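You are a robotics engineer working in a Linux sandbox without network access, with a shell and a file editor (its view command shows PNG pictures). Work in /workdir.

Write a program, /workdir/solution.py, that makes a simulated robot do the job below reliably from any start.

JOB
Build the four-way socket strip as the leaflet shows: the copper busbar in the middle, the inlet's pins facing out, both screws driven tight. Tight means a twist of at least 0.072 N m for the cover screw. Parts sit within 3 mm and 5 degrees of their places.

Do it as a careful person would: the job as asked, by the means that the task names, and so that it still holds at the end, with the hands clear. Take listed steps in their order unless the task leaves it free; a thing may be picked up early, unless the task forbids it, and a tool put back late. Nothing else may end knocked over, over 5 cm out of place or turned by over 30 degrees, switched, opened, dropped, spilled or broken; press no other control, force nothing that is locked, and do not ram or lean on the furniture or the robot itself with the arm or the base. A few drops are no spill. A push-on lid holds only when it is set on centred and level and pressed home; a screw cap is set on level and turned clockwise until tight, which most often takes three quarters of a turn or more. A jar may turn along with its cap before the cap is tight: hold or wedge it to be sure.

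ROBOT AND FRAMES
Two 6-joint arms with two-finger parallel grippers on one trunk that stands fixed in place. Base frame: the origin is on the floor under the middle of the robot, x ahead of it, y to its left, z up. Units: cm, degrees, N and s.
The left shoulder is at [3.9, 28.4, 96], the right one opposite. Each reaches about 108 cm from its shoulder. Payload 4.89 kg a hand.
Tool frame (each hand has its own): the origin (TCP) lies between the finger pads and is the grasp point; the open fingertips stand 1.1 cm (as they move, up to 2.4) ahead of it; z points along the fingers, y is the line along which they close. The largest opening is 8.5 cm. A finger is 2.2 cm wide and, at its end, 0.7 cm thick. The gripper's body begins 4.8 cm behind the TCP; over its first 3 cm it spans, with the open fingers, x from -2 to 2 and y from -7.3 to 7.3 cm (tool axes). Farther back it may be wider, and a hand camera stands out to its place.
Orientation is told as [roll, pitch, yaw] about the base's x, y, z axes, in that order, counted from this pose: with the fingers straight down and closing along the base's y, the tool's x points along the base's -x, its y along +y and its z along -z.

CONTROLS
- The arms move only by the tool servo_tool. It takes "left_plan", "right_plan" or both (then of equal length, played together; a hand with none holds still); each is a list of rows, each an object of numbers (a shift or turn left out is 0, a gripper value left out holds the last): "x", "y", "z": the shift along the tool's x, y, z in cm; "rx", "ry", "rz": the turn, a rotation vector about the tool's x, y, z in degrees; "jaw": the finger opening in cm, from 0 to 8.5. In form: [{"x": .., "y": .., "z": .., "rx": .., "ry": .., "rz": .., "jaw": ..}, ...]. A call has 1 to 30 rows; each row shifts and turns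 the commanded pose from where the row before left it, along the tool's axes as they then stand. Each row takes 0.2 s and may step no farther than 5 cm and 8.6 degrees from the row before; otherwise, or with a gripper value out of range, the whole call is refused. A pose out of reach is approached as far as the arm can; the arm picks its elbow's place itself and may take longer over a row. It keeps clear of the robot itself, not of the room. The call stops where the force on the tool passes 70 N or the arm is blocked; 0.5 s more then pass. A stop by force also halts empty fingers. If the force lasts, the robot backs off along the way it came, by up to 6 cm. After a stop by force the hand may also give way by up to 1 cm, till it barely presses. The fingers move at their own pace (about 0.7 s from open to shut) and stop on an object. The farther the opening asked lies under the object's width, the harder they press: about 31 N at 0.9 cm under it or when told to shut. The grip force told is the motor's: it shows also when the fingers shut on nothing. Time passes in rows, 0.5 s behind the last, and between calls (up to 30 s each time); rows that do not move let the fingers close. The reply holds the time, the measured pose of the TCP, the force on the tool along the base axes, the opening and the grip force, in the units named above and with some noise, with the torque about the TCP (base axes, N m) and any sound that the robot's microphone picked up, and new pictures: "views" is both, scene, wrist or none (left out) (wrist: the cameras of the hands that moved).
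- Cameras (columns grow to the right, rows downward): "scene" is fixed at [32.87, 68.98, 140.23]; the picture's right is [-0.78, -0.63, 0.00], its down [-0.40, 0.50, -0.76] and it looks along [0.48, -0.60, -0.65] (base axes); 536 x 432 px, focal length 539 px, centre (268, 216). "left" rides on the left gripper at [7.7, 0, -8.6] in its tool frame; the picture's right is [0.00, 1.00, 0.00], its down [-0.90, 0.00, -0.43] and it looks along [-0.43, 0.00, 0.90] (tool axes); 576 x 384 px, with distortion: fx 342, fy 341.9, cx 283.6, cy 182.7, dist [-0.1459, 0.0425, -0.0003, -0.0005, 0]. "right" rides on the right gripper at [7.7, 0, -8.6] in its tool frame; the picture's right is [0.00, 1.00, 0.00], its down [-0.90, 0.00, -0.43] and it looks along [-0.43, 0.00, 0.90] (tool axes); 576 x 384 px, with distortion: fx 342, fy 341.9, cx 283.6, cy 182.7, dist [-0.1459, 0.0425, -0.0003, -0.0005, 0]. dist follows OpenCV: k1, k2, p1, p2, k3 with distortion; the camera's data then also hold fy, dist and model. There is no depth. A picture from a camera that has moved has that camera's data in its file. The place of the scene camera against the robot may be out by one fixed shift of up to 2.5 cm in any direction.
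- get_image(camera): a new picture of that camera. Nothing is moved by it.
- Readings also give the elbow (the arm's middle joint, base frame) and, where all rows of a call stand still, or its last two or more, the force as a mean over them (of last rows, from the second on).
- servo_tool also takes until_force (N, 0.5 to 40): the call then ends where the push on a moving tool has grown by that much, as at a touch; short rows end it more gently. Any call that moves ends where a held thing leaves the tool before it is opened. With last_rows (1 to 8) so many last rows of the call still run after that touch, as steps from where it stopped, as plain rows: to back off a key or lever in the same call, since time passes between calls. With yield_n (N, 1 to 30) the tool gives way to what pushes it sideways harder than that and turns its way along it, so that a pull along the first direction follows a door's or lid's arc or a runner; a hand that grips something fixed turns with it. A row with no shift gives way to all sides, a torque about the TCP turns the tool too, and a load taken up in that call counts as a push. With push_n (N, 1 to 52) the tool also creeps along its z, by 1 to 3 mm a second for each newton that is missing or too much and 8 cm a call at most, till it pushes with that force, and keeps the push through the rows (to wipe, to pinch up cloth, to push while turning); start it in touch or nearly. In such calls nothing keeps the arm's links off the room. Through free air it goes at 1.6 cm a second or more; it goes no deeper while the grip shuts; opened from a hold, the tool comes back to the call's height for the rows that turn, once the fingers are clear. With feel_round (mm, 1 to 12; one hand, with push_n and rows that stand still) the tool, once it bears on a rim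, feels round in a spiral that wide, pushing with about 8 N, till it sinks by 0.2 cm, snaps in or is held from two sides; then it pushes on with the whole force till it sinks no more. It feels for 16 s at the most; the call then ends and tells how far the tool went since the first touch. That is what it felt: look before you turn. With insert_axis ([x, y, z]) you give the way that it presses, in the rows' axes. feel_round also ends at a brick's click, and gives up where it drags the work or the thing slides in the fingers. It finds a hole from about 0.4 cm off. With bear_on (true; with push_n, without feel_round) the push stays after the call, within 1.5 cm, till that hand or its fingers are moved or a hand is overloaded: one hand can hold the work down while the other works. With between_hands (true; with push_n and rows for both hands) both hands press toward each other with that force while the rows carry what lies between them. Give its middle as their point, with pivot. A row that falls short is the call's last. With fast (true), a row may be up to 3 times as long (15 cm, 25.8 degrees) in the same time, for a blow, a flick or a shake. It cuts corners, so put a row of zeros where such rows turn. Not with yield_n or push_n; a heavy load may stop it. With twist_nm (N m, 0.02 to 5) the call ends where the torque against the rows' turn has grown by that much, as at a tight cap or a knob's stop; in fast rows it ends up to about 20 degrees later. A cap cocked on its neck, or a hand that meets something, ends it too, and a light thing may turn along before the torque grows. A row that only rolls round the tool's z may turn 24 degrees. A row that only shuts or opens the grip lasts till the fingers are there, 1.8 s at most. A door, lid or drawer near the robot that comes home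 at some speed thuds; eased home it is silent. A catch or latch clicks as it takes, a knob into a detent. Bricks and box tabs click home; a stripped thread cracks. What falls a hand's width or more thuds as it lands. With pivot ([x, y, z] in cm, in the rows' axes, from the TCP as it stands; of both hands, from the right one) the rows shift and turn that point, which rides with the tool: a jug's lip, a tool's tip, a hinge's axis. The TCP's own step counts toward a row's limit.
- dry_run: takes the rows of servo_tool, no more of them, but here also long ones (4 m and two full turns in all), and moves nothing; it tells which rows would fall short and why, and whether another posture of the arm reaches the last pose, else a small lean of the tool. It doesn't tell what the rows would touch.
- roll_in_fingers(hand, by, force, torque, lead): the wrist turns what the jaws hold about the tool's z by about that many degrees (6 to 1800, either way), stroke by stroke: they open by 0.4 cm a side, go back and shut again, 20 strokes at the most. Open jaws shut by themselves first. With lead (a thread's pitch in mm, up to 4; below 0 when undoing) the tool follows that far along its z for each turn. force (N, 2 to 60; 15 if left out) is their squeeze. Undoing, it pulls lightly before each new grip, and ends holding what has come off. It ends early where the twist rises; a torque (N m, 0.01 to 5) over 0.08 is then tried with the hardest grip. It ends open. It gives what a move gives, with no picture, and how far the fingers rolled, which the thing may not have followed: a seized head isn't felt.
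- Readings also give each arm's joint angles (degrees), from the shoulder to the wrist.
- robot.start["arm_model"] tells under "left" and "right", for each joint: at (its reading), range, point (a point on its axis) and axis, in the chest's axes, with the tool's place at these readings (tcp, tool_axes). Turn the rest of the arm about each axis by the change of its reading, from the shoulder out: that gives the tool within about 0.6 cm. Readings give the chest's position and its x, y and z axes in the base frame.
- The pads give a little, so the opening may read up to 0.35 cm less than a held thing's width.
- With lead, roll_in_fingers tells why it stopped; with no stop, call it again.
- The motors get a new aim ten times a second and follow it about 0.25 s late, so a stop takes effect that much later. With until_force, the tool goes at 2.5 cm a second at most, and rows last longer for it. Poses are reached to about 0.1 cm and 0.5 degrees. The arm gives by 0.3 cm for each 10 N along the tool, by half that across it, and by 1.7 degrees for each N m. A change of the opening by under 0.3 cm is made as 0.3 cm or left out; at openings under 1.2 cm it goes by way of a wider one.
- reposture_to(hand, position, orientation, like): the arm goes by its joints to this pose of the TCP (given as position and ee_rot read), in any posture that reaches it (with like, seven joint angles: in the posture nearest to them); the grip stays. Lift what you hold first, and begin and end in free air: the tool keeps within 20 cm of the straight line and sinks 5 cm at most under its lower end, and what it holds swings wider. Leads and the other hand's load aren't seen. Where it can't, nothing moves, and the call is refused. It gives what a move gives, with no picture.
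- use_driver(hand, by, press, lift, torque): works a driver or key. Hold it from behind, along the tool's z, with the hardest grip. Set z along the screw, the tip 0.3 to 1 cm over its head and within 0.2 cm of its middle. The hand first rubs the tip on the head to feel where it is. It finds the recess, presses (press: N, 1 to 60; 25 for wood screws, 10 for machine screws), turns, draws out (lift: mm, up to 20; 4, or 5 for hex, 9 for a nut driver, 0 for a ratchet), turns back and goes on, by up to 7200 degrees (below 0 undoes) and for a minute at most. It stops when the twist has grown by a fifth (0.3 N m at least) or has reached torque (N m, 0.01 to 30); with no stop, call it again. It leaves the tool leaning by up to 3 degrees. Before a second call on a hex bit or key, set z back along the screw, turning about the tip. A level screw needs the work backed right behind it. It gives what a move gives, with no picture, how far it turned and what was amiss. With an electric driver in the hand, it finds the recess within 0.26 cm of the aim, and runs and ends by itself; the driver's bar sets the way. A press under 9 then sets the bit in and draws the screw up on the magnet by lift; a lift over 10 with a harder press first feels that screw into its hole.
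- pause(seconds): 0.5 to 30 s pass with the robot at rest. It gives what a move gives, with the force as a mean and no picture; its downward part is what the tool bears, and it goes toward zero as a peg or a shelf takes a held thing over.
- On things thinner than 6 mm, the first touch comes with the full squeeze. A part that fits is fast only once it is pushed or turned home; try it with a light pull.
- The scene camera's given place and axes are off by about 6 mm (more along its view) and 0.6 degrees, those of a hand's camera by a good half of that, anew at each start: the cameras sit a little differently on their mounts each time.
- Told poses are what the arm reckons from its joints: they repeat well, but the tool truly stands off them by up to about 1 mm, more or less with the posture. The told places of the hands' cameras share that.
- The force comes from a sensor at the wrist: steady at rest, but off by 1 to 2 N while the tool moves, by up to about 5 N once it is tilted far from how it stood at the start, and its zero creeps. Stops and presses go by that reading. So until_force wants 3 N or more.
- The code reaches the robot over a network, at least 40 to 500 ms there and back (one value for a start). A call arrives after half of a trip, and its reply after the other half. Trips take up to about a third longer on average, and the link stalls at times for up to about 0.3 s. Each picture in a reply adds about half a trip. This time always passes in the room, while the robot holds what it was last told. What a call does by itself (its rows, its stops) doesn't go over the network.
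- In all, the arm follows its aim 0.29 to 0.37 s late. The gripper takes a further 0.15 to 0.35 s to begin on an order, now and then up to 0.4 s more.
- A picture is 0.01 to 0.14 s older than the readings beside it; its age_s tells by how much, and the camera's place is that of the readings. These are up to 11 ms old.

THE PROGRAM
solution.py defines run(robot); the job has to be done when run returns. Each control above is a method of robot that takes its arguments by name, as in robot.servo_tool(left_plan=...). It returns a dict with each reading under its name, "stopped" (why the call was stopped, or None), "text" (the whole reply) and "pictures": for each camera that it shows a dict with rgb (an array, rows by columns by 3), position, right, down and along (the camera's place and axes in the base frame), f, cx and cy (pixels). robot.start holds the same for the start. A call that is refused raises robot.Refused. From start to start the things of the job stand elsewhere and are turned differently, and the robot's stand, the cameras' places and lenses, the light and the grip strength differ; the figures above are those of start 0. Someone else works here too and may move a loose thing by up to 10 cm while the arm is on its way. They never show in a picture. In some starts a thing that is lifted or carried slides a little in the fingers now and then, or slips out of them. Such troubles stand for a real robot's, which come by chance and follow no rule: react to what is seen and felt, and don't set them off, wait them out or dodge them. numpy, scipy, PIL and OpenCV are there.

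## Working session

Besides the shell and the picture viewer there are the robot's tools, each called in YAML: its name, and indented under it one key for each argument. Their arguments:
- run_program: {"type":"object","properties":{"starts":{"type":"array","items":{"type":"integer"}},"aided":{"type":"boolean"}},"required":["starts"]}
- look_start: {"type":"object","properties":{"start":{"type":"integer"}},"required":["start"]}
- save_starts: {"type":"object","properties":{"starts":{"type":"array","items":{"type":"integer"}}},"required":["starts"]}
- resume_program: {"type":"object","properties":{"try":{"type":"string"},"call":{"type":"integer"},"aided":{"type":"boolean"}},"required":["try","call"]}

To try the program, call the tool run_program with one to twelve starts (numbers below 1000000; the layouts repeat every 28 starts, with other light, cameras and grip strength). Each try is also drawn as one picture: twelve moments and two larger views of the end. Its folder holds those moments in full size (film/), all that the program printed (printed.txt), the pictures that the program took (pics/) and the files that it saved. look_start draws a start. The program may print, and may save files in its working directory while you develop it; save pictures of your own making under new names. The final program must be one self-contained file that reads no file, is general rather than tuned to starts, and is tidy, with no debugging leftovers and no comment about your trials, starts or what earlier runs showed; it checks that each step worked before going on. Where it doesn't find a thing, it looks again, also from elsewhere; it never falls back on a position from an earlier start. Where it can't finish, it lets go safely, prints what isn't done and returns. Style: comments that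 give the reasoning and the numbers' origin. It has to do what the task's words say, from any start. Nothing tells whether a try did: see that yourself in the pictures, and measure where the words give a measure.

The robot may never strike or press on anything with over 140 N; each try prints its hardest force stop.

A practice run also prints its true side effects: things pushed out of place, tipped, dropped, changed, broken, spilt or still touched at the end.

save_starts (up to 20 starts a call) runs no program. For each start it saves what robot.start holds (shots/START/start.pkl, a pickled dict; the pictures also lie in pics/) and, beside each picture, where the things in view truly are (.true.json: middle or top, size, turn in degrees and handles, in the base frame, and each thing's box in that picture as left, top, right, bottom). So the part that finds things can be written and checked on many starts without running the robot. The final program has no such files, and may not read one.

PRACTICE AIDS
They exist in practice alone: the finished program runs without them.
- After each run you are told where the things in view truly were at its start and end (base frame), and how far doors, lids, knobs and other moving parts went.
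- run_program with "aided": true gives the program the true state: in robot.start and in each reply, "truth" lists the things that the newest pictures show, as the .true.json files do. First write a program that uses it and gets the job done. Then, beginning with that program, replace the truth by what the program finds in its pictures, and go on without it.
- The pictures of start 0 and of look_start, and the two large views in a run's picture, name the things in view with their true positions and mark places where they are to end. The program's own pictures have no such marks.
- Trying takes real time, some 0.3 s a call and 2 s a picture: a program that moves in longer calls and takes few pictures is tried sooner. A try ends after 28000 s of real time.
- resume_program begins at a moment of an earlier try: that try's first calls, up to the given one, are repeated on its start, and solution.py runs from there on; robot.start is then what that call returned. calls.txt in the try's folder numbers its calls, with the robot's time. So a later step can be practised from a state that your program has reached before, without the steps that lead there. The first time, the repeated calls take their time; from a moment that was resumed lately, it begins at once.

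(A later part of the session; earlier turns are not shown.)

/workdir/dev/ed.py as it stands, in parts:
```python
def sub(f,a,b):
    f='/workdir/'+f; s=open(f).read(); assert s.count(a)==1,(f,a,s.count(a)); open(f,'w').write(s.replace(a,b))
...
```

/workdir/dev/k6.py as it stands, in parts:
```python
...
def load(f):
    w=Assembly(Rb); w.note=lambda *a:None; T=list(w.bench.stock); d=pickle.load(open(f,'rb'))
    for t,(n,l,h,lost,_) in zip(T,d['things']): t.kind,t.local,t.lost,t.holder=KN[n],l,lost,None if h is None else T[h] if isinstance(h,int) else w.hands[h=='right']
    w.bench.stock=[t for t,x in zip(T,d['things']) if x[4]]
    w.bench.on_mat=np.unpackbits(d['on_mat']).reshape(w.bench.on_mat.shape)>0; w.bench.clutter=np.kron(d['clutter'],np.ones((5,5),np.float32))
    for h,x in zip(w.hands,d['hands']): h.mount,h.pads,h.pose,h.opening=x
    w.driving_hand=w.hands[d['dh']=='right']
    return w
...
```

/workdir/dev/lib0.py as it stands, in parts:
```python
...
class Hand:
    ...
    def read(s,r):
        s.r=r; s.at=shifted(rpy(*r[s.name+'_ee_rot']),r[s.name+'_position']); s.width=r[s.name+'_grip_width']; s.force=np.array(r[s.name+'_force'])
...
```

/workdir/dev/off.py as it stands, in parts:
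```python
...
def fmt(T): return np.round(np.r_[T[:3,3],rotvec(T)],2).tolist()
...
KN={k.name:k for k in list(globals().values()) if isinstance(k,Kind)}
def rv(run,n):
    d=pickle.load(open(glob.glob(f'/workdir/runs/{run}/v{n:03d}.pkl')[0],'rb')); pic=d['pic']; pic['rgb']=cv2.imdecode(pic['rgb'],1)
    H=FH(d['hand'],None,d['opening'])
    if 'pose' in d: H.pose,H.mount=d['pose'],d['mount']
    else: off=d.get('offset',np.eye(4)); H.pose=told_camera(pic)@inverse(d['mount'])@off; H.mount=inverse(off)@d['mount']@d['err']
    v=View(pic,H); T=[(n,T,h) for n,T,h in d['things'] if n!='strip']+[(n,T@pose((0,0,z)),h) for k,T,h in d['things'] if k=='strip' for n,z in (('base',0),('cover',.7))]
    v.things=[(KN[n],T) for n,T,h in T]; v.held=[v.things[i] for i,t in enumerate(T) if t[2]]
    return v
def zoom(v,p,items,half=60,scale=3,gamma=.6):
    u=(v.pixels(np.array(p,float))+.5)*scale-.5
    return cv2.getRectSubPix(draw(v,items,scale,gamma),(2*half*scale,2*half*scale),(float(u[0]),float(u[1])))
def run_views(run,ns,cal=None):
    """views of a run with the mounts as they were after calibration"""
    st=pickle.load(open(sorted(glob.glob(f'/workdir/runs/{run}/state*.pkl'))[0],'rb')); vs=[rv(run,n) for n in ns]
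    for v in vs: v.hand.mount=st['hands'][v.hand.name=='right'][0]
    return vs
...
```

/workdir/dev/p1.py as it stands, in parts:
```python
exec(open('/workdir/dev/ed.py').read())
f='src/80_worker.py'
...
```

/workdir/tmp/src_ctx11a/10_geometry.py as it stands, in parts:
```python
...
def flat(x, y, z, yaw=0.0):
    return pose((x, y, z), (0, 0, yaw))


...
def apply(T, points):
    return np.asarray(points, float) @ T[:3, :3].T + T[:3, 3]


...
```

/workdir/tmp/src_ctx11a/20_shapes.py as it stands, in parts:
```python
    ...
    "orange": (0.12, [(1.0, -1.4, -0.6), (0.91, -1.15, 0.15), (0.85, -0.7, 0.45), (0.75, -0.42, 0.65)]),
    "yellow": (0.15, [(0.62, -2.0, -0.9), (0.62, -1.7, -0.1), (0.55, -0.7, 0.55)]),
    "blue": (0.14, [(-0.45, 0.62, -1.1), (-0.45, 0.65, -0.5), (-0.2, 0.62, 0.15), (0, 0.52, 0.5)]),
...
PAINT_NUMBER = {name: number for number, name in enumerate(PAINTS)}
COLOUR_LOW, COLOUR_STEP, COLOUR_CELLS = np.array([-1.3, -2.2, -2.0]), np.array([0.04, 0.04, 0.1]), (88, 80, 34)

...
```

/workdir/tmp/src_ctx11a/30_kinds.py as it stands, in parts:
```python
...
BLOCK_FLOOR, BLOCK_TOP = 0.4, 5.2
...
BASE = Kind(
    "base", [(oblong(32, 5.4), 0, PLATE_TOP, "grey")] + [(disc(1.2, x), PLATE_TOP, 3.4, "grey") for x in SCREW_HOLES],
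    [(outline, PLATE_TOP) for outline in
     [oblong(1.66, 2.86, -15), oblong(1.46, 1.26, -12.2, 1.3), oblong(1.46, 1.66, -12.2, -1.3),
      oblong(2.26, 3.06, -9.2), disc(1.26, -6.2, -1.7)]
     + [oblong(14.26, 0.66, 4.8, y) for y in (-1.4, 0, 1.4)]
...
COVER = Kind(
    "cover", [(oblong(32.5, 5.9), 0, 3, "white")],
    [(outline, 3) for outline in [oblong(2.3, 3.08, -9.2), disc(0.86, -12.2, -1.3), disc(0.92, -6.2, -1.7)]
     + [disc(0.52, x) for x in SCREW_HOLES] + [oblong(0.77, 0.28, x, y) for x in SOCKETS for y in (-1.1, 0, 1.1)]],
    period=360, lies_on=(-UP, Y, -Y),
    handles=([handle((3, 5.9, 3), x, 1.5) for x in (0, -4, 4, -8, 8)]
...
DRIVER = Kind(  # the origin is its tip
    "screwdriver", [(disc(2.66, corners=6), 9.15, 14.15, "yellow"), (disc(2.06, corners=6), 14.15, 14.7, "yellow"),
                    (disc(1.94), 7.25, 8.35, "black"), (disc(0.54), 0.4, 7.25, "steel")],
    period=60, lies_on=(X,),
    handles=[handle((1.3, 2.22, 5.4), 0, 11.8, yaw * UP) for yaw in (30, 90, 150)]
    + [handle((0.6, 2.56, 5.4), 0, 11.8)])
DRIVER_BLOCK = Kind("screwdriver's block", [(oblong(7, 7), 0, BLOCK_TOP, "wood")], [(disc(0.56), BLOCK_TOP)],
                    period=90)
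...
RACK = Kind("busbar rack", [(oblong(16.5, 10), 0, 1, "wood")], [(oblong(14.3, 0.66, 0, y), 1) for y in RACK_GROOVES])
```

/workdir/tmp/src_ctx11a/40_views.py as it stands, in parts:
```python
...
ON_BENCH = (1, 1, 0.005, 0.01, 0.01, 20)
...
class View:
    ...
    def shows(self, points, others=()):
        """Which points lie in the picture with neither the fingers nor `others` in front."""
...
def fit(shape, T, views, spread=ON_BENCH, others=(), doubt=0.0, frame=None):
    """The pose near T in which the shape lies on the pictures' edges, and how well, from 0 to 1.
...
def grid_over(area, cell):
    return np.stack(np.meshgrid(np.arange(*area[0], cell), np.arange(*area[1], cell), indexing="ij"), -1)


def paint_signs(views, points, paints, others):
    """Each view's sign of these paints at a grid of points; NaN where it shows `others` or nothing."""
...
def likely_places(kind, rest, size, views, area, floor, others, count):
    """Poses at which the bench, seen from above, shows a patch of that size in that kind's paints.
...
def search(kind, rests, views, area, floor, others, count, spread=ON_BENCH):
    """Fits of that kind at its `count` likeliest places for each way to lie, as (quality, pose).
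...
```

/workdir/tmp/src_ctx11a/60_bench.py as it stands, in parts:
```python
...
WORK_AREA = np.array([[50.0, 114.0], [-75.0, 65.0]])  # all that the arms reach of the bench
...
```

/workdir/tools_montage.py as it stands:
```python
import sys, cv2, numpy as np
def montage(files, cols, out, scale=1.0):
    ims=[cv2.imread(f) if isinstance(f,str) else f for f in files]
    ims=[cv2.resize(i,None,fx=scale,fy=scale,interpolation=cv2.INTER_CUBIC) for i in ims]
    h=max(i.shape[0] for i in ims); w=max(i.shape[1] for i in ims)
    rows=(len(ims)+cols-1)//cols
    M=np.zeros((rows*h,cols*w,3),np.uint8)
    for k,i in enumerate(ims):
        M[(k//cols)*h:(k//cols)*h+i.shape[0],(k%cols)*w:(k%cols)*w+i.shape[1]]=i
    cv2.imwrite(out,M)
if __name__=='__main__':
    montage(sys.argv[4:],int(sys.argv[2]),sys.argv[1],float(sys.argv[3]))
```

```bash
cd /workdir && cat src/40_views.py
```

```text
# ---------------------------------------------------------------------------------------------
# Seeing: models are laid over the hand cameras' pictures and pulled onto the edges there
# ---------------------------------------------------------------------------------------------

# Spreads (shifts, then turns) by which a fit may move a thing.
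ON_BENCH = (1, 1, 0.005, 0.01, 0.01, 20)
ANY_POSE = (1, 1, 1, 15, 15, 20)


def tip_reach(opening):
    """How far the fingertips stand ahead of the TCP; they swing on links 5.7 cm long."""
    return 2.4 - 5.7 + math.sqrt(5.7 ** 2 - ((opening - 1.3) / 2) ** 2)


def finger_boxes(opening, margin=0.0):
    """Pads, their backings, knuckles and links in the tool frame, as the other hand sees them."""
    tip = tip_reach(opening)
    boxes = [(2.2, 0, 0.7, 3.75, 0), (1.6, 0.7, 1.35, 3.75, 0.55), (3, 0, 3.3, 6, 3.7), (4, 1, 3.9, 11, 5.6)]
    return [(oblong(width + 2 * margin, outer - inner + 2 * margin, 0, side * (opening + inner + outer) / 2),
             tip - back - margin, tip - front + margin)
            for width, inner, outer, back, front in boxes for side in (-1, 1)]


class View:
    """A picture of a hand's camera.

    The camera's place is reckoned from the tool's, so that the two share their errors.
    """

    def __init__(self, picture, hand):
        self.picture, self.hand, self.tool = picture, hand, hand.pose
        self.fingers = Solid(finger_boxes(hand.opening + 0.3, 0.15) + [(oblong(4.4, 9), -9, -4.4)])
        self.image = cv2.GaussianBlur(picture["rgb"].astype(np.float32), (0, 0), 0.7)
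        self.height, self.width = self.image.shape[:2]
        self.colours = self._colour_cells()
        # The median over 31 pixels wipes out what is as thin as a screw.
        self.stands_out = np.clip(length(np.log((self.image + 8) / (cv2.medianBlur(picture["rgb"], 31) + 8.0))) / 0.25, 0, 1)

    def _colour_cells(self):
        red, green, blue = np.moveaxis(np.log(self.image + 8), 2, 0)
        colour = np.dstack([red - green, blue - green, (red + green + blue) / 3])
        mat = (colour[..., 0] < -0.2) & (colour[..., 1] < 0.1) & (green > 3.6)
        usual = np.median(colour[mat], axis=0) if mat.sum() > 500 else np.array([-0.35, -0.14, 4.5])
        mat &= (np.abs(colour - usual) < (0.15, 0.1, 0.8)).all(2)
        # Shadows and glare change slowly over the bench, so the mat's brightness is taken locally.
        sums = cv2.blur(np.dstack([mat * (colour[..., 2] - usual[2]), mat]), (121, 121))
        colour -= usual
        colour[..., 2] -= sums[..., 0] / (sums[..., 1] + 0.02)
        cell = np.round((colour - COLOUR_LOW) / COLOUR_STEP).astype(int)
        return np.ravel_multi_index(np.moveaxis(cell, 2, 0), COLOUR_CELLS, mode="clip").astype(np.int32)

    @property
    def camera(self):
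        return self.tool @ self.hand.mount

    def pixels(self, points):
        seen = apply(inverse(self.camera), points)
        x, y = np.moveaxis(seen[..., :2] / np.maximum(seen[..., 2:], 0.1), -1, 0)
        k1, k2, p1, p2, k3 = self.picture["dist"]
        r = np.minimum(x * x + y * y, 2.0)  # the lens model only holds as far as the corners
        radial = 1 + r * (k1 + r * (k2 + r * k3))
        u = x * radial + 2 * p1 * x * y + p2 * (r + 2 * x * x)
        v = y * radial + 2 * p2 * x * y + p1 * (r + 2 * y * y)
        return np.stack([self.picture["f"] * u + self.picture["cx"], self.picture["fy"] * v + self.picture["cy"]], -1)

    def shows(self, points, others=()):
        """Which points lie in the picture with neither the fingers nor `others` in front."""
        pixels = self.pixels(points)
        shown = ((pixels > 4) & (pixels < (self.width - 5, self.height - 5))).all(1)
        for solid, T in [(self.fingers, self.tool), *others]:
            back = inverse(T)
            shown[shown] = ~solid.hides(apply(back, points[shown]), apply(back, self.camera[:3, 3]))
        return shown

    def covered_by(self, others):
        """Mask of the pixels that belong to these things, with a seam of 2 pixels."""
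        mask = np.zeros((self.height, self.width), np.uint8)
        for solid, T in others:
            for corners in solid.corners:
                a, b = np.split(apply(T, corners), 2)
                for part in np.linspace(0, 0.75, 4):  # in pieces, since the lens bends long edges
                    ring = np.vstack([c + share * (np.roll(c, 1, 0) - c) for c in (a, b) for share in (part, part + 0.25)])
                    cv2.fillConvexPoly(mask, cv2.convexHull(np.round(self.pixels(ring)).astype(np.int32)), 1)
        return cv2.dilate(mask, np.ones((5, 5), np.uint8)) > 0

    def paint_at(self, pixels, paint):
        """How well these pixels go with a paint. Steel is told from white and grey by being on thin things only."""
        u, v = np.moveaxis(np.round(pixels).astype(int), -1, 0)
        at = np.clip(v, 0, self.height - 1), np.clip(u, 0, self.width - 1)
        return PAINT_TABLE[paint, self.colours[at]] * np.where(paint == PAINT_NUMBER["steel"], self.stands_out[at], 1)

    def shades_at(self, pixels):
        """The logarithms of red, green and blue at a table of pixels."""
        return np.log(cv2.remap(self.image, pixels.astype(np.float32), None, cv2.INTER_LINEAR) + 8)


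class Edges:
    """The edge points of a shape that one view shows, about three pixels apart."""

    def __init__(self, view, shape, T, others=()):
        self.view, self.shape = view, shape
        eye = apply(inverse(T), view.camera[:3, 3])
        self.pixels_per_cm = view.picture["f"] / length(eye - shape.middle)
        index, outline = shape.facing(eye, self.pixels_per_cm * shape.SPACING / 2.5)
        shown = view.shows(apply(T, shape.points[index]), others)
        self.index, self.outline = index[shown], outline[shown]

    def match(self, T, reach, by_paint=False):
        """Seeks each point's edge up to `reach` pixels across it.

        By paint, only the outline is sought, as the place where the thing's colour ends: that is
        coarse, but is not led astray by other edges. Returns the points, the pixels that each moves
        across its edge per cm of shift, the pixels that it has to move, and how sure that is.
        """
        view, shape, index = self.view, self.shape, self.index
        points = apply(T, shape.points[index])
        at = view.pixels(points)
        rates = np.stack([view.pixels(points + 0.01 * axis) - at for axis in AXES], -1) / 0.01 @ T[:3, :3]
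        along = unit(np.einsum("npk,nk->np", rates, shape.tangents[index]))
        across = np.c_[-along[:, 1], along[:, 0]]
        rate = np.einsum("npk,np->nk", rates, across)
        outward = np.where(self.outline[:, None], (shape.face1 + shape.face2)[index], shape.brighter[index])
        side = np.sign((rate * outward).sum(1))[:, None]
        # A rounded edge's outline lies inside that of a sharp one.
        inset = sum(np.abs((rate * face[index]).sum(1)) for face in (shape.face1, shape.face2)) - length(rate)
        at = at - (shape.ROUNDING * inset * (self.outline & ~shape.smooth[index]))[:, None] * side * across
        steps = np.arange(-reach - 1, reach + 1.1, 0.5)
        lines = at[:, None] + steps[:, None] * across[:, None]
        lines = np.stack([lines + k * along[:, None] for k in (-1, 0, 1)]).astype(np.float32)
        paint = shape.paint[index, None]
        self.painted = view.paint_at(at[:, None] - side[..., None] * across[:, None] * [[0.8], [1.6], [2.6]], paint).max(1)
        if by_paint:
            profile = ndimage.gaussian_filter1d(view.paint_at(lines, paint).mean(0), 1.5, axis=1)
            slope = np.maximum(-side * (profile[:, 2:] - profile[:, :-2]), 0) * self.outline[:, None] * 50
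        else:
            profile = sum(cv2.remap(view.image, line, None, cv2.INTER_CUBIC) for line in lines) / 3
            change = profile[:, 2:] - profile[:, :-2]
            hole = (side != 0) & ~self.outline[:, None]  # a hole is darker than its rim
            slope = np.where(hole, np.maximum(side * change.sum(2) / math.sqrt(3), 0), length(change))
        before, slope, after, steps = slope[:, :-2], slope[:, 1:-1], slope[:, 2:], steps[2:-2]
        peak = (slope >= before) & (slope > after)
        best = np.arange(len(index)), np.argmax(peak * np.sqrt(slope) * np.exp(-0.5 * (steps / reach) ** 2), axis=1)
        between = 0.5 * (before - after)[best] / np.minimum((before - 2 * slope + after)[best], -1e-6)
        sure = peak[best] * np.clip((slope[best] - 2) / 8, 0, 1)  # the grain makes slopes of about 2
        return points, rate @ T[:3, :3].T, steps[best[1]] + 0.5 * np.clip(between, -1, 1), sure


def pose_rates(points, rate, frame):
    """Pixels per cm and per degree when the points shift and turn in the given frame."""
    turn = np.radians(np.cross(points - frame[:3, 3], rate))
    return np.hstack([rate @ frame[:3, :3], turn @ frame[:3, :3]])


def robust_step(rates, misses, sure, reach, spread, so_far, worth=150):
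    """Least squares that discounts stray edges and holds the sum of the steps to `spread`."""
    stiffness = 1 / np.square(spread)
    sure = sure * min(1, worth / len(sure))  # neighbouring points err alike, so more tell no more
    step = np.zeros(len(spread))
    for _ in range(5):
        weight = sure / (1 + ((misses - rates @ step) / (0.25 * reach)) ** 2)
        step = np.linalg.solve(rates.T @ (rates * weight[:, None]) + np.diag(stiffness),
                               rates.T @ (weight * misses) - stiffness * so_far)
    return step


def fit(shape, T, views, spread=ON_BENCH, others=(), doubt=0.0, frame=None):
    """The pose near T in which the shape lies on the pictures' edges, and how well, from 0 to 1.

    `doubt` is how many cm T may be off. `spread` is told in `frame`, or about the shape's middle.
    """
    frame = pose(apply(T, shape.middle)) if frame is None else frame
    rounds = [(doubt * share, True) for share in (1, 1, 0.6, 0.4) if doubt]
    rounds += [(0.15, False), (0.1, False), (0, False), (0, False)]
    so_far, edges = np.zeros(6), []
    for number, (slack, by_paint) in enumerate(rounds):
        if number % 2 == 0:
            edges = [e for e in (Edges(view, shape, T, others) for view in views) if len(e.index) > 8]
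        if not edges:
            return T, 0.0
        reach = max(2, min(25, round(slack * max(e.pixels_per_cm for e in edges))))
        points, rate, misses, sure = map(np.concatenate, zip(*[e.match(T, reach, by_paint) for e in edges]))
        step = robust_step(pose_rates(points, rate, frame), misses, sure, reach, spread, so_far)
        T = frame @ pose(step[:3], step[3:]) @ inverse(frame) @ T
        frame = frame @ pose(step[:3])
        so_far += step
    outline = np.concatenate([e.outline for e in edges])
    found = sure / (1 + (misses / np.maximum(0.9, 0.045 * length(rate))) ** 4)
    painted = np.concatenate([e.painted for e in edges])
    return T, float(np.average(np.where(outline, found * painted, found), weights=np.where(outline, 1, 0.5)))


def fit_in_jaws(shape, T, view, others, pads):
    """Like `fit` for a held thing. The `pads` square it, but it may be off along their x, or have slid down.

    Seen from so near, a dark thing's colours tell little, so it is judged by its edges alone, and
    most by those that a shift would have moved. One view hardly tells the two kinds of shift apart
    in a small thing, so a slide has to fit clearly better.
    """
    across, down = (0.1, 0.05, 0.01, 0.03, 0.05, 0.1), (0.01, 0.05, 0.1, 0.03, 0.05, 0.1)
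    starts = [(x * X, across) for x in (0, -0.15, 0.15, -0.3, 0.3)]
    starts += [(z * UP, down) for z in np.arange(0.2, min(2.7, np.ptp(shape.hull[:, 2]) - 0.3), 0.2)]
    if shape is SCREW:  # its head is too short to be squared well, and a slide along its length does no harm
        starts = [(0 * X, (0.02, 0.05, 0.01, 0.03, 0.05, 3))]
    if shape is DRIVER:  # it is seen end on, so that a shift across would be taken for a slide along it
        pads, starts = T, [(-z * UP, (0.005, 0.005, 0.1, 0.01, 0.01, 3)) for z in np.arange(-0.4, 2.7, 0.2)]
    fits = [(0.0, T, 0.0)]
    for shift, spread in starts:
        found, _ = fit(shape, shifted(T, pads[:3, :3] @ shift), [view], spread, others, frame=pads)
        edges = Edges(view, shape, found, others)
        if len(edges.index) > 8:
            _, rate, misses, sure = edges.match(found, 3)
            weights = np.abs(rate @ view.camera[:3, 1]) + 0.3 * length(rate)
            quality = np.average(sure * (np.abs(misses) < 1.5), weights=weights)
            x, _, z = np.abs((found - T)[:3, 3] @ pads[:3, :3])
            fits.append((quality - 0.5 * x - min(0.5 * z, 0.1), found, quality))
    return max(fits, key=lambda found: found[0])[1:]


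def mark_contrast(kind, T, views, others):
    """How plainly a kind's marks show at T: about 0.1 if they are missing, over 0.4 if they are there."""
    contrasts, weights = [0.25], [0.5]  # what is told of marks that are out of sight
    for view in views:
        eye = apply(inverse(T), view.camera[:3, 3])
        facing = T @ flat(0, 0, 0, math.degrees(math.atan2(eye[1], eye[0]))) if kind is SCREW else T
        points = apply(facing, kind.marks)
        pixels = view.pixels(points)
        shades = view.shades_at(pixels)
        sharp = np.clip(length(pixels[:, 1] - pixels[:, 2]) / 2 - 2.5, 0, 1)  # the blur is about three pixels wide
        contrasts += [*length(shades[:, 1:] - shades[:, :1]).min(1)]
        weights += [*sharp * view.shows(points[:, 0], [(kind, facing), *others])]
    return np.average(contrasts, weights=weights)


def find_head(hole, views):
    """Seeks a screw's head over a hole in the cover, as a circle that is darker than the white around it.

    Gives the middle of the head's underside in the hole's frame, and how plainly it shows, from 0 to 1.
    """
    places = np.mgrid[-0.9:0.91:0.06, -0.9:0.91:0.06, -0.2:1.6:0.06].reshape(3, -1).T
    circle, plain = disc(2, corners=24), 0
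    for view in views:
        middles = view.pixels(apply(hole, places))[:, None]
        radius = 0.44 * view.picture["f"] / length((view.camera - hole)[:3, 3])
        inside, outside = (view.shades_at(middles + (radius + step) * circle).mean(2) for step in (-1.5, 1.5))
        plain += np.sqrt(np.clip((outside - inside) / 0.3, 0, 1)).mean(1) / len(views)
    return places[np.argmax(plain)], plain.max()


def right_way_round(kind, T, views, others):
    """T, or the pose with half a turn more on the bench if the marks show clearly better there."""
    other = turned(T, 180 * UP, apply(T, kind.middle))
    if len(kind.marks) and mark_contrast(kind, other, views, others) > mark_contrast(kind, T, views, others) + 0.1:
        return other
    return T


def calibrate(hand, shape, T, views):
    """Corrects the camera's mount so that all views put the shape in one place.

    The arm errs by up to 1 mm with its posture, so each view may shift the shape by that much.
    Returns the place and the share of edges that agree to within a pixel.
    """
    spread = (1, 1, 0.001, 0.01, 0.01, 5) + (0.5, 0.5, 0.8, 0.6, 0.6, 0.6) + (0.15,) * 3 * len(views)
    so_far = np.zeros(len(spread))
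    for reach, by_paint in [(25, True), (20, True), (12, True), (8, True), (5, False), (3, False)] + 3 * [(2, False)]:
        matches = []
        for view, own, shift in zip(views, np.eye(len(views)), so_far[12:].reshape(-1, 3)):
            edges = Edges(view, shape, shifted(T, shift))
            if len(edges.index) > 8:
                points, rate, misses, sure = edges.match(shifted(T, shift), reach, by_paint)
                rates = [pose_rates(points, rate, T), -pose_rates(points, rate, view.camera), np.kron(own, rate)]
                matches.append((np.hstack(rates), misses, sure))
        rates, misses, sure = map(np.concatenate, zip(*matches))
        step = robust_step(rates, misses, sure, reach, spread, so_far, 900)
        T = T @ pose(step[:3], step[3:6])
        hand.mount = hand.mount @ pose(step[6:9], step[9:12])
        so_far += step
    return T, float(np.mean(sure * (np.abs(misses) < 1)))


def grid_over(area, cell):
    return np.stack(np.meshgrid(np.arange(*area[0], cell), np.arange(*area[1], cell), indexing="ij"), -1)


def paint_signs(views, points, paints, others):
    """Each view's sign of these paints at a grid of points; NaN where it shows `others` or nothing."""
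    flat_points = points.reshape(-1, 3)
    signs = np.full((len(views), len(flat_points)), np.nan, np.float32)
    for sign, view in zip(signs, views):
        shown = view.shows(flat_points)
        pixels = view.pixels(flat_points[shown])
        covered = view.covered_by(others)[tuple(np.round(pixels[:, ::-1].T).astype(int))]
        sign[shown] = np.where(covered, np.nan, np.max([view.paint_at(pixels, paint) for paint in paints], axis=0))
    return signs.reshape(-1, *points.shape[:-1])


def likely_places(kind, rest, size, views, area, floor, others, count):
    """Poses at which the bench, seen from above, shows a patch of that size in that kind's paints.

    `floor` gives the height under points, and NaN where nothing can lie.
    """
    cell = 0.2 if size.min() < 1.5 else 0.3 if size.min() < 5 else 0.5
    grid = grid_over(area, cell)
    level = apply(rest, kind.middle)[2] if kind is SCREW else apply(rest, kind.corners[0])[:, 2].max() - 0.1
    signs = paint_signs(views, np.dstack([grid, np.nan_to_num(floor(grid)) + level]), kind.paints, others)
    # What lies at another height shows at other places from view to view, hence the least sign.
    mean = np.nansum(signs, 0) / np.maximum(np.isfinite(signs).sum(0), 1)
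    patch = (mean + np.nan_to_num(np.fmin.reduce(signs))).astype(np.float32) / 2
    half = int(length(size) / 2 / cell) + 4
    offsets = cell * np.stack(np.mgrid[-half:half + 1, -half:half + 1], -1)
    yaws = np.linspace(0, 180, max(6, int(3 * size.max())), endpoint=False)
    answers = []
    for yaw in yaws:
        outside = (np.abs(offsets @ flat(0, 0, 0, yaw)[:2, :2]) - size / 2).max(2) / cell
        inner, rim = np.clip(0.5 - outside, 0, 1), (outside > 1) & (outside < 3.5)
        answers.append(cv2.filter2D(patch, -1, inner / inner.sum() - 0.7 * rim / rim.sum()))
    answer = np.max(answers, 0) * np.isfinite(floor(grid))
    places = []
    while len(places) < count and answer.max() > 0.08:
        peak = np.unravel_index(np.argmax(answer), answer.shape)
        places.append(flat(*grid[peak], floor(grid[peak]), yaws[np.argmax([a[peak] for a in answers])]))
        answer[(np.abs((grid - grid[peak]) @ places[-1][:2, :2]) < 0.6 * size + 0.6).all(2)] = 0
    return places


def mat_around(footprint, size, views, others):
    """The share of bare mat in what the views show closely around a footprint of that size."""
    ring = apply(footprint, [(*point, 0) for a, b, _ in sides(oblong(*size + 1.2)) for point in np.linspace(a, b, 6)])
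    signs = [view.paint_at(view.pixels(ring), PAINT_NUMBER["mat"])[view.shows(ring, others)] for view in views]
    return np.mean(np.concatenate([[1.0], *signs]) > 0.08)


def judge(kind, T, views, others):
    """A factor on the quality of a fit at a new place: thin evidence and missing marks count against it."""
    shown = sum(view.shows(apply(T, kind.points[::7]), others).mean() for view in views)
    factor = np.interp(shown, (0.3, 1, 2), (0.3, 0.9, 1))
    if len(kind.marks):
        contrasts = (0.25, 0.4, 0.5) if kind is SCREW else (0.1, 0.25, 0.4)
        factor *= np.interp(mark_contrast(kind, T, views, others), contrasts, (0.4, 0.9, 1))
    return factor


def search(kind, rests, views, area, floor, others, count, spread=ON_BENCH):
    """Fits of that kind at its `count` likeliest places for each way to lie, as (quality, pose).

    Unless it is sought on the bench only, just the things of its own colour are masked.
    """
    masked = [(other, T) for other, T in others if spread is ON_BENCH or set(other.paints) & set(kind.paints)]
    fits = []
    for rest in rests:
        patch = apply(rest, kind.patch)[:, :2]
        size, rest = np.ptp(patch, axis=0), shifted(rest, np.r_[-(patch.min(0) + patch.max(0)) / 2, 0])
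        period = kind.period if abs(rest[2, 2]) > 0.9 else 360
        step = 180 if size.max() > 1.7 * size.min() else 45
        for place in likely_places(kind, rest, size, views, area, floor, masked, count):
            near = sorted((view for view in views if view.shows(apply(place, [0.5 * UP]), others)[0]),
                          key=lambda view: length(view.camera[:3, 3] - place[:3, 3]))[:3]
            for yaw in range(0, period, step):
                T, quality = fit(kind, place @ flat(0, 0, 0, yaw) @ rest, near, spread, others, doubt=0.8)
                if kind.name in (BASE.name, COVER.name) and quality:  # they are sought before the cameras agree
                    quality = np.mean([fit(kind, T, [view], ON_BENCH, others, 0.5)[1] for view in near])
                if kind is SCREW and spread is ON_BENCH:  # the edges of the leaflet and of labels look like one
                    quality *= np.interp(mat_around(T @ inverse(rest), size, near, [*others, (kind, T)]), (0.5, 0.85), (0.2, 1))
                fits.append((quality * judge(kind, T, near, others), T))
    return fits
```

```bash
cd /workdir && cat dev/k8.py dev/k9.py; cat dev/devtail.py | head -80; cat dev/build.sh; diff -r src tmp/src_ctx11a && echo same
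```

```text
exec(open('/workdir/dev/off.py').read())
import collections
# colours of the things' faces in the start pictures and in the runs' overviews -> tmp/colours.pkl
def samples(v,things,tag,out):
    for k,T in things:
        oth=[o for o in things if o[1] is not T]
        if v.shows(apply(T,k.points[::7]),oth).mean()<.6: continue
        best=max((fit(k,T,[v],(1,1,.005,.01,.01,2),oth,d) for d in (0,.4,.8)),key=lambda f:f[1]); e=Edges(v,k,best[0],oth)
        if len(e.index)<9: continue
        _,rate,miss,sure=e.match(best[0],2); o=e.outline
        out.append((k.name,tag,best[1],float(np.mean((sure*(abs(miss)<1))[o])),float(e.painted[o].mean()),best[0]))
out=[]
for s in [*range(1000,1060)][int(sys.argv[1])::2]:
    st=pickle.load(open(f'/workdir/shots/{s}/start.pkl','rb')); R=type('R',(),{'start':st})
    things=[(KN[n],T) for n,T in pickle.load(open(f'/workdir/tmp/found{s%28}.pkl','rb'))]
    for h in ('left','right'): samples(View(st['pictures'][h],Hand(R,h)),things,(s,h),out)
for r in sorted(glob.glob('/workdir/runs/0[45]*/state01.pkl'))[int(sys.argv[1])::2]:
    r=r.split('/')[-2]; s=int(r.split('start')[1]); things=[(KN[n],T) for n,T in pickle.load(open(f'/workdir/tmp/found{s%28}.pkl','rb'))]
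    for n,v in zip((3,8),run_views(r,(3,8))): samples(v,things,(r,n),out)
pickle.dump(out,open(f'/workdir/tmp/colours{sys.argv[1]}.pkl','wb'))
import pickle,collections,numpy as np
out=sum((pickle.load(open(f'/workdir/tmp/colours{k}.pkl','rb')) for k in (0,1)),[]); by=collections.defaultdict(list)
for o in out: by[o[0]].append(o)
for n,l in by.items():
    q=np.array([o[2] for o in l]); low=sorted(l,key=lambda o:o[2])[:3]
    print(f'{n[:13]:13} n{len(l):3} q',np.percentile(q,(2,10,50)).round(2),*[f'{o[1][0]}{str(o[1][1])[0]}:{o[3]:.2f}/{o[4]:.2f}' for o in low])


# DEV ONLY
import pickle, traceback, copy
_LOG = open('log.txt', 'w'); _S = {'t': 0, 'pic': 0, 'call': 0}
def _f(a):
    if isinstance(a, Grasp):
        T = a.goal @ inverse(a.held)
        return f'{a.hand.name} tool{np.round(a.tool[:3,3],2).tolist()} open {a.opening:.1f} goal{np.round(T[:3,3],1).tolist()} yt{np.round(yaw_and_tilt(T)).tolist()}'
    if isinstance(a, np.ndarray) and a.shape == (4, 4):
        return '[' + ' '.join(f'{x:.2f}' for x in a[:3, 3]) + ' | ' + ' '.join(f'{x:.1f}' for x in rotvec(a)) + ']'
    if isinstance(a, np.ndarray): return str(np.round(a, 2).tolist())
    if isinstance(a, (float, np.floating)): return f'{a:.2f}'
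    return str(a)
def _note(self, *a):
    _LOG.write(f"{_S['t']:.0f}s c{_S['call']} p{_S['pic']} " + ' '.join(map(_f, a)) + '\n'); _LOG.flush()
Worker.note = _note
_hn = Hand.note; _SEEN = set()
def _hnote(self, r):
    _S['t'] = r['time_s']
    for t in r.get('truth') or ():
        if t['name'] not in _SEEN: _SEEN.add(t['name']); _note(None, 'TRUTH', {k: v for k, v in t.items() if k != 'box'})
    for l in r.get('text', '').split('\n'):
        if l and not l.startswith(('time_s', 'left_', 'right_', 'chest', 'stops so far')) and 'changed by as much as was asked' not in l and 'joints allow' not in l and _S['call']: _note(None, '   >>', l[:220])
    return _hn(self, r)
Hand.note = _hnote
_look = Hand.look
def _hlook(self):
    v = _look(self); _S['pic'] += 1
    pic = dict(v.picture); pic['rgb'] = cv2.imencode('.png', pic['rgb'])[1]
    pickle.dump(dict(pic=pic, hand=self.name, opening=self.opening, mount=self.mount, pose=self.pose,
                     things=[(t.kind.name, t.pose, isinstance(t.holder, Hand)) for t in _S['w'].bench.things]), open(f"v{_S['pic']:03d}.pkl", 'wb'))
    return v
Hand.look = _hlook
class _R:
    def __init__(s, r): s.r = r; s.start = r.start; s.Refused = r.Refused
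    def __getattr__(s, n):
        def f(**k):
            _S['call'] += 1
            return getattr(s.r, n)(**k)
        return f
_init = Worker.__init__
def _winit(self, robot): _S['w'] = self; _init(self, robot)
Worker.__init__ = _winit
def _save(w, n):
    T = w._all; idx = lambda h: h.name if isinstance(h, Hand) else T.index(h) if h else None
    pickle.dump(dict(things=[(t.kind.name, t.local, idx(t.holder), t.lost, t in w.bench.stock) for t in T], on_mat=np.packbits(w.bench.on_mat), clutter=w.bench.clutter[::5, ::5].copy(),
        hands=[(h.mount, h.pads, h.pose, h.opening) for h in w.hands], home=[t.first_taken_at for t in T], dh=w.driving_hand.name, S={k: v for k, v in _S.items() if k != 'w'}), open(f'state{n:02d}.pkl', 'wb'))
def _load(w, f):
    d = pickle.load(open(f, 'rb')); K = {k.name: k for k in globals().values() if isinstance(k, Kind)}; T = w._all
    for t, (n, l, h, lost, _) in zip(T, d['things']): t.kind, t.local, t.lost, t.holder = K[n], l, lost, None if h is None else T[h] if isinstance(h, int) else w.hands[h == 'right']
    w.bench.stock = [t for t, x in zip(T, d['things']) if x[4]]
    w.bench.on_mat = np.unpackbits(d['on_mat']).reshape(w.bench.on_mat.shape) > 0; w.bench.clutter = np.kron(d['clutter'], np.ones((5, 5), np.float32))
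    for h, x in zip(w.hands, d['hands']): h.mount, h.pads, h.pose, h.opening = x
    w.driving_hand = w.hands[d['dh'] == 'right']
    for t, x in zip(T, d['home']): t.first_taken_at = x
    _S.update(d['S'])
RESUME = None
STOP = 99
SKIP = ()
if SKIP: Assembly.check_parts = lambda self: None
_steps = Assembly.steps
def _dsteps(self):
    first = 0; self._all = list(self.bench.stock); steps = _steps(self)
    if RESUME:
        _load(self, f'/workdir/runs/{RESUME[0]}/state{RESUME[1]:02d}.pkl'); first = RESUME[1]
    def wrap_(n, name, step):
        done = []
        def f():
            if n and not done: _save(self, n); self.note('=== step', n); done.append(1)
            step()
        return name, f
    return [wrap_(n, *s) for n, s in enumerate(steps) if first <= n < STOP and n not in SKIP]
Assembly.steps = _dsteps
_hinit = Hand.__init__
def _hi(self, robot, name):
    if RESUME: robot.start = pickle.load(open('/workdir/shots/0/start.pkl', 'rb'))
    _hinit(self, robot, name)
Hand.__init__ = _hi
#EXP
#!/bin/bash
# dev/build.sh [run step]: builds solution.py with dev logging; with arguments, for resuming at that step
cd /workdir; cat src/*.py dev/devtail.py > solution.py
if [ -n "$1" ]; then sed -i "s/^RESUME = None/RESUME = ('$1', $2)/" solution.py; grep "=== step $2\$" runs/$1/log.txt; fi
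if [ -n "$3" ]; then sed -i "s/^STOP = 99/STOP = $3/" solution.py; fi
if [ -n "$SKIP" ]; then sed -i "s/^SKIP = ()/SKIP = $SKIP/" solution.py; fi
if [ -n "$EXP" ]; then sed -i "/^#EXP/r $EXP" solution.py; fi
python3 -m py_compile solution.py; date
same
```

```bash
cd /workdir && export OMP_NUM_THREADS=1 OPENBLAS_NUM_THREADS=1 && cat > dev/k10.py <<'E'
exec(open('/workdir/dev/off.py').read())
# the driver's fit in all runs' survey views
for r in sorted(glob.glob('/workdir/runs/0[45]1*/v008.pkl')):
    r=r.split('/')[-2]; s=int(r.split('start')[1]); things=[(KN[n],T) for n,T in pickle.load(open(f'/workdir/tmp/found{s%28}.pkl','rb'))]
    vs=[rv(r,n) for n in range(1,9)]
    blk=[T for k,T in things if k is DRIVER_BLOCK][0]; oth=[t for t in things if t[0] is not DRIVER]
    print(r, [round(fit(DRIVER,blk@flat(0,0,BLOCK_FLOOR,y),vs,ON_BENCH,oth,.6)[1],2) for y in (0,30)],end='; ')
print()
E
python3 dev/k10.py; python3 - <<'E'
exec(open('/workdir/dev/ed.py').read())
sub('src/20_shapes.py','"yellow": (0.15, [(0.62, -2.0, -0.9), (0.62, -1.7, -0.1), (0.55, -0.7, 0.55)]),','"yellow": (0.15, [(0.62, -1.4, -0.9), (0.6, -1.4, 0.2), (0.55, -0.7, 0.55)]),')
sub('src/20_shapes.py','COLOUR_LOW, COLOUR_STEP, COLOUR_CELLS = np.array([-1.3, -2.2, -2.0]), np.array([0.04, 0.04, 0.1]), (88, 80, 34)','# Less blue than this is hardly any, and then only tells of the camera\'s black level.\nCOLOUR_LOW, COLOUR_STEP, COLOUR_CELLS = np.array([-1.3, -1.4, -2.0]), np.array([0.04, 0.04, 0.1]), (88, 60, 34)')
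E
python3 dev/k10.py
```

```text
041_start57 [0.31, 0.28]; 041_start58 [0.26, 0.29]; 041_start60 [0.37, 0.42]; 041_start63 [0.5, 0.51]; 041_start64 [0.35, 0.35]; 041_start66 [0.43, 0.41]; 041_start69 [0.26, 0.3]; 041_start72 [0.28, 0.21]; 041_start79 [0.29, 0.42]; 041_start82 [0.4, 0.19]; 051_start36 [0.36, 0.37]; 051_start38 [0.45, 0.38]; 051_start39 [0.3, 0.38]; 051_start42 [0.3, 0.47]; 051_start47 [0.56, 0.56]; 051_start54 [0.31, 0.21]; 051_start55 [0.35, 0.45]; 051_start56 [0.31, 0.36]; 051_start62 [0.4, 0.26]; 051_start73 [0.26, 0.32]; 051_start76 [0.38, 0.45]; 051_start81 [0.4, 0.4]; 
041_start57 [0.28, 0.3]; 041_start58 [0.27, 0.25]; 041_start60 [0.36, 0.42]; 041_start63 [0.51, 0.53]; 041_start64 [0.4, 0.4]; 041_start66 [0.44, 0.45]; 041_start69 [0.26, 0.31]; 041_start72 [0.41, 0.32]; 041_start79 [0.29, 0.43]; 041_start82 [0.29, 0.22]; 051_start36 [0.39, 0.41]; 051_start38 [0.45, 0.38]; 051_start39 [0.4, 0.4]; 051_start42 [0.31, 0.46]; 051_start47 [0.56, 0.35]; 051_start54 [0.21, 0.21]; 051_start55 [0.34, 0.46]; 051_start56 [0.29, 0.36]; 051_start62 [0.41, 0.4]; 051_start73 [0.24, 0.33]; 051_start76 [0.48, 0.45]; 051_start81 [0.39, 0.4]; 
```

```bash
cd /workdir && export OMP_NUM_THREADS=1 OPENBLAS_NUM_THREADS=1 && cut -c1-200 runs/051_start81/log.txt | head -20; cat > dev/k10.py <<'E'
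exec(open('/workdir/dev/off.py').read())
for r in sorted(glob.glob('/workdir/runs/0[45]1*/v020.pkl')):
    r=r.split('/')[-2]; s=int(r.split('start')[1]); things=[(KN[n],T) for n,T in pickle.load(open(f'/workdir/tmp/found{s%28}.pkl','rb'))]
    vs=[rv(r,n) for n in range(1,21)]; M={v.hand.name:v.hand.mount for v in [rv(r,n) for n in range(21,40) if glob.glob(f'/workdir/runs/{r}/v{n:03d}.pkl')]}
    if glob.glob(f'/workdir/runs/{r}/state*'): vs=run_views(r,range(1,21))
    else:
        for v in vs: v.hand.mount=M[v.hand.name]
    blk=[T for k,T in things if k is DRIVER_BLOCK][0]; oth=[t for t in things if t[0] is not DRIVER]
    print(r[-2:], [round(fit(DRIVER,blk@flat(0,0,BLOCK_FLOOR,y),vs,ON_BENCH,oth,.6)[1],2) for y in (0,30)],end='; ')
print()
E
python3 dev/k10.py; cp src/20_shapes.py tmp/20new.py; cp tmp/src_ctx11a/20_shapes.py src/; python3 dev/k10.py; cp tmp/20new.py src/20_shapes.py
```

```text
87s c30 p14 calibrated right 0.91 [7.66 0.30 -8.07 | -20.4 -20.0 88.6] [76.81 -6.21 74.00 | 0.0 0.0 -90.5]
118s c43 p20 calibrated left 0.91 [7.54 -0.08 -8.06 | -19.9 -19.9 88.2] [76.83 -6.22 74.00 | -0.0 -0.0 -90.3]
118s c43 p20 missing ['screwdriver']
255s c96 p44 SETBACK the screwdriver is nowhere to be seen
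274s c102 p47 looked for screwdriver 0.42 True ['screwdriver']
385s c156 p71 SETBACK the screwdriver is nowhere to be seen
404s c162 p74 looked for screwdriver 0.42 True ['screwdriver']
514s c216 p98 SETBACK the screwdriver is nowhere to be seen
57 [0.58, 0.5]; 58 [0.48, 0.48]; 60 [0.46, 0.46]; 63 [0.51, 0.54]; 64 [0.45, 0.44]; 66 [0.53, 0.49]; 69 [0.49, 0.5]; 72 [0.52, 0.51]; 79 [0.58, 0.56]; 82 [0.35, 0.26]; 36 [0.45, 0.44]; 38 [0.43, 0.39]; 39 [0.51, 0.5]; 42 [0.44, 0.55]; 47 [0.54, 0.52]; 54 [0.24, 0.26]; 55 [0.54, 0.56]; 56 [0.29, 0.54]; 62 [0.48, 0.48]; 73 [0.4, 0.5]; 76 [0.48, 0.57]; 81 [0.51, 0.49]; 
57 [0.58, 0.46]; 58 [0.47, 0.47]; 60 [0.47, 0.48]; 63 [0.5, 0.52]; 64 [0.41, 0.41]; 66 [0.53, 0.44]; 69 [0.5, 0.51]; 72 [0.51, 0.51]; 79 [0.51, 0.58]; 82 [0.35, 0.4]; 36 [0.44, 0.43]; 38 [0.44, 0.43]; 39 [0.49, 0.36]; 42 [0.31, 0.56]; 47 [0.53, 0.35]; 54 [0.37, 0.25]; 55 [0.54, 0.56]; 56 [0.35, 0.52]; 62 [0.47, 0.41]; 73 [0.46, 0.48]; 76 [0.57, 0.57]; 81 [0.52, 0.48]; 
```

```bash
cd /workdir && export OMP_NUM_THREADS=1 OPENBLAS_NUM_THREADS=1 && cat > dev/k11.py <<'E'
exec(open('/workdir/dev/off.py').read())
r='051_start81'
vs=[rv(r,n) for n in range(1,21)]; M={v.hand.name:v.hand.mount for v in [rv(r,n) for n in range(21,29)]}
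for v in vs: v.hand.mount=M[v.hand.name]
v=rv(r,21); print([(k.name,fmt(T)) for k,T in v.things if 'block' in k.name])
print([(n,fmt(T)) for n,T in pickle.load(open('/workdir/tmp/found25.pkl','rb')) if 'screwd' in n])
blk=[T for k,T in v.things if k is DRIVER_BLOCK][0]
for y in (0,15,30,45):
    T,q=fit(DRIVER,blk@flat(0,0,BLOCK_FLOOR,y),vs,ON_BENCH,v.things,.6); print(y,q,fmt(T))
    o=[rv(r,n) for n in range(21,29)]
    T,q=fit(DRIVER,blk@flat(0,0,BLOCK_FLOOR,y),o,ON_BENCH,v.things,.6); print(y,q,fmt(T))
ims=[zoom(w,apply(T,[0,0,8]),[(DRIVER,T),(DRIVER_BLOCK,blk)],100,2) for w in vs+o if w.shows(apply(T,[[0,0,12]]))[0]]
print(len(ims)); cv2.imwrite('/workdir/tmp/a.png',np.hstack(ims[:4]))
E
python3 dev/k11.py
```

```text
[("screwdriver's block", [76.24, -47.27, 74.0, 0.0, -0.0, 89.73]), ('screw block', [87.92, -33.29, 74.0, -0.0, 0.0, 91.27]), ('surge block', [78.57, -27.18, 74.0, -0.0, -0.0, 5.53])]
[("screwdriver's block", [78.31, -47.17, 74.0, 0.0, 0.0, -0.43]), ('screwdriver', [78.35, -47.21, 74.8, -0.0, 0.0, -2.85])]
0 0.08331467035602651 [76.02, -46.99, 74.4, 0.0, 0.0, 100.29]
0 0.06971424925008267 [75.84, -47.02, 74.4, 0.0, -0.0, 101.69]
15 0.08381924733465104 [76.0, -46.99, 74.4, 0.0, -0.0, 100.94]
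15 0.07916160044170119 [76.14, -47.04, 74.4, 0.0, 0.0, 101.14]
30 0.10425531778412216 [76.6, -47.01, 74.4, 0.0, -0.0, 126.13]
30 0.10004086200395378 [76.67, -47.02, 74.4, 0.0, -0.0, 123.06]
45 0.09210960821113277 [75.82, -46.9, 74.4, 0.0, -0.0, 133.49]
45 0.08609577861039969 [75.76, -46.84, 74.4, -0.0, -0.0, 123.86]
4
```

View /workdir/tmp/a.png

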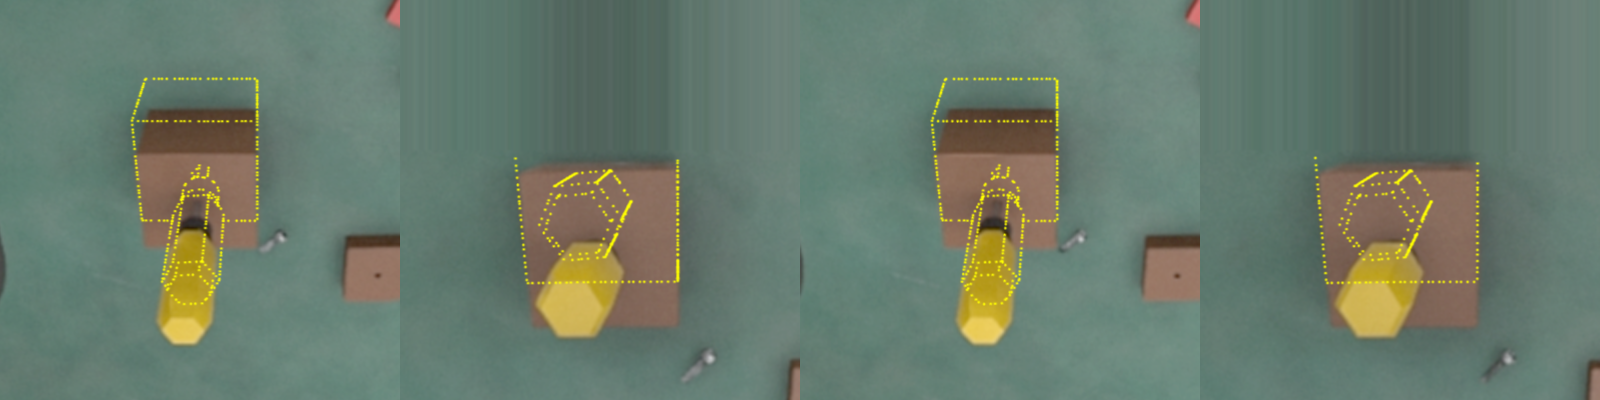

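```bash
cd /workdir && export OMP_NUM_THREADS=1 OPENBLAS_NUM_THREADS=1 && cat > dev/k11.py <<'E'
exec(open('/workdir/dev/off.py').read())
r='051_start81'
vs=[rv(r,n) for n in range(1,21)]; M={v.hand.name:v.hand.mount for v in [rv(r,n) for n in range(21,29)]}
for v in vs: v.hand.mount=M[v.hand.name]
v=rv(r,21); oth=[t for t in v.things if t[0] in (BASE,COVER,RACK)]
floor=lambda p:np.full(p.shape[:-1],74.)
print([fmt(T) for T in likely_places(DRIVER_BLOCK,np.eye(4),np.array([7.,7]),vs,WORK_AREA,floor,oth,6)])
for q,T in search(DRIVER_BLOCK,[np.eye(4)],vs,WORK_AREA,floor,oth,6): print(round(q,2),fmt(T))
near=[w for w in vs if w.shows(np.array([[78,-47,74.5]]))[0]]; print(len(near))
for d in (0,.8,1.5,2.5):
  for x in (76.24,78.3):
    T,q=fit(DRIVER_BLOCK,flat(x,-47.2,74,0),near,ON_BENCH,oth,d); print(d,x,round(q,2),fmt(T))
g=grid_over(np.array([[66,92.],[-60,-34]]),.1); s=paint_signs(near,np.dstack([g,np.full(g.shape[:2],79.1)]),DRIVER_BLOCK.paints,oth)
cv2.imwrite('/workdir/tmp/a.png',np.hstack([np.uint8(255*np.nan_to_num(a,nan=.5)) for a in s]))
E
python3 dev/k11.py
```

```text
[[76.0, -47.0, 74.0, 0.0, 0.0, 85.71], [83.5, -23.5, 74.0, 0.0, 0.0, 145.71], [81.0, -47.0, 74.0, 0.0, 0.0, 0.0], [85.0, -34.0, 74.0, 0.0, 0.0, 0.0], [78.5, -42.0, 74.0, 0.0, 0.0, 77.14], [58.5, 55.5, 74.0, 0.0, 0.0, 94.29]]
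0.46 [76.24, -47.27, 74.0, 0.0, -0.0, 89.73]
0.11 [75.93, -46.7, 74.0, 0.0, 0.0, 150.36]
0.0 [83.5, -23.5, 74.0, 0.0, 0.0, 145.71]
0.0 [83.5, -23.5, 74.0, -0.0, -0.0, -169.29]
0.37 [79.76, -47.28, 74.0, -0.0, -0.0, -0.17]
0.08 [79.82, -46.81, 74.0, 0.0, -0.0, 58.79]
0.13 [84.96, -33.58, 74.0, -0.0, 0.0, -0.89]
0.04 [85.23, -33.68, 74.0, 0.0, -0.0, 26.56]
0.08 [78.91, -42.63, 74.0, 0.0, 0.0, 77.01]
0.04 [77.96, -42.97, 74.0, -0.0, -0.0, 120.93]
0.25 [59.11, 56.51, 74.0, -0.0, -0.0, 89.29]
0.03 [58.32, 55.5, 74.0, -0.0, -0.0, 138.93]
5
0 76.24 0.4 [76.26, -47.27, 74.0, 0.0, 0.0, -0.29]
0 78.3 0.76 [78.39, -47.27, 74.0, 0.0, 0.0, -0.17]
0.8 76.24 0.41 [76.79, -47.27, 74.0, 0.0, 0.0, -0.2]
0.8 78.3 0.76 [78.39, -47.27, 74.0, 0.0, 0.0, -0.17]
1.5 76.24 0.76 [78.39, -47.27, 74.0, 0.0, 0.0, -0.17]
1.5 78.3 0.76 [78.39, -47.27, 74.0, 0.0, 0.0, -0.17]
2.5 76.24 0.76 [78.39, -47.27, 74.0, 0.0, 0.0, -0.17]
2.5 78.3 0.76 [78.39, -47.27, 74.0, 0.0, 0.0, -0.17]
```

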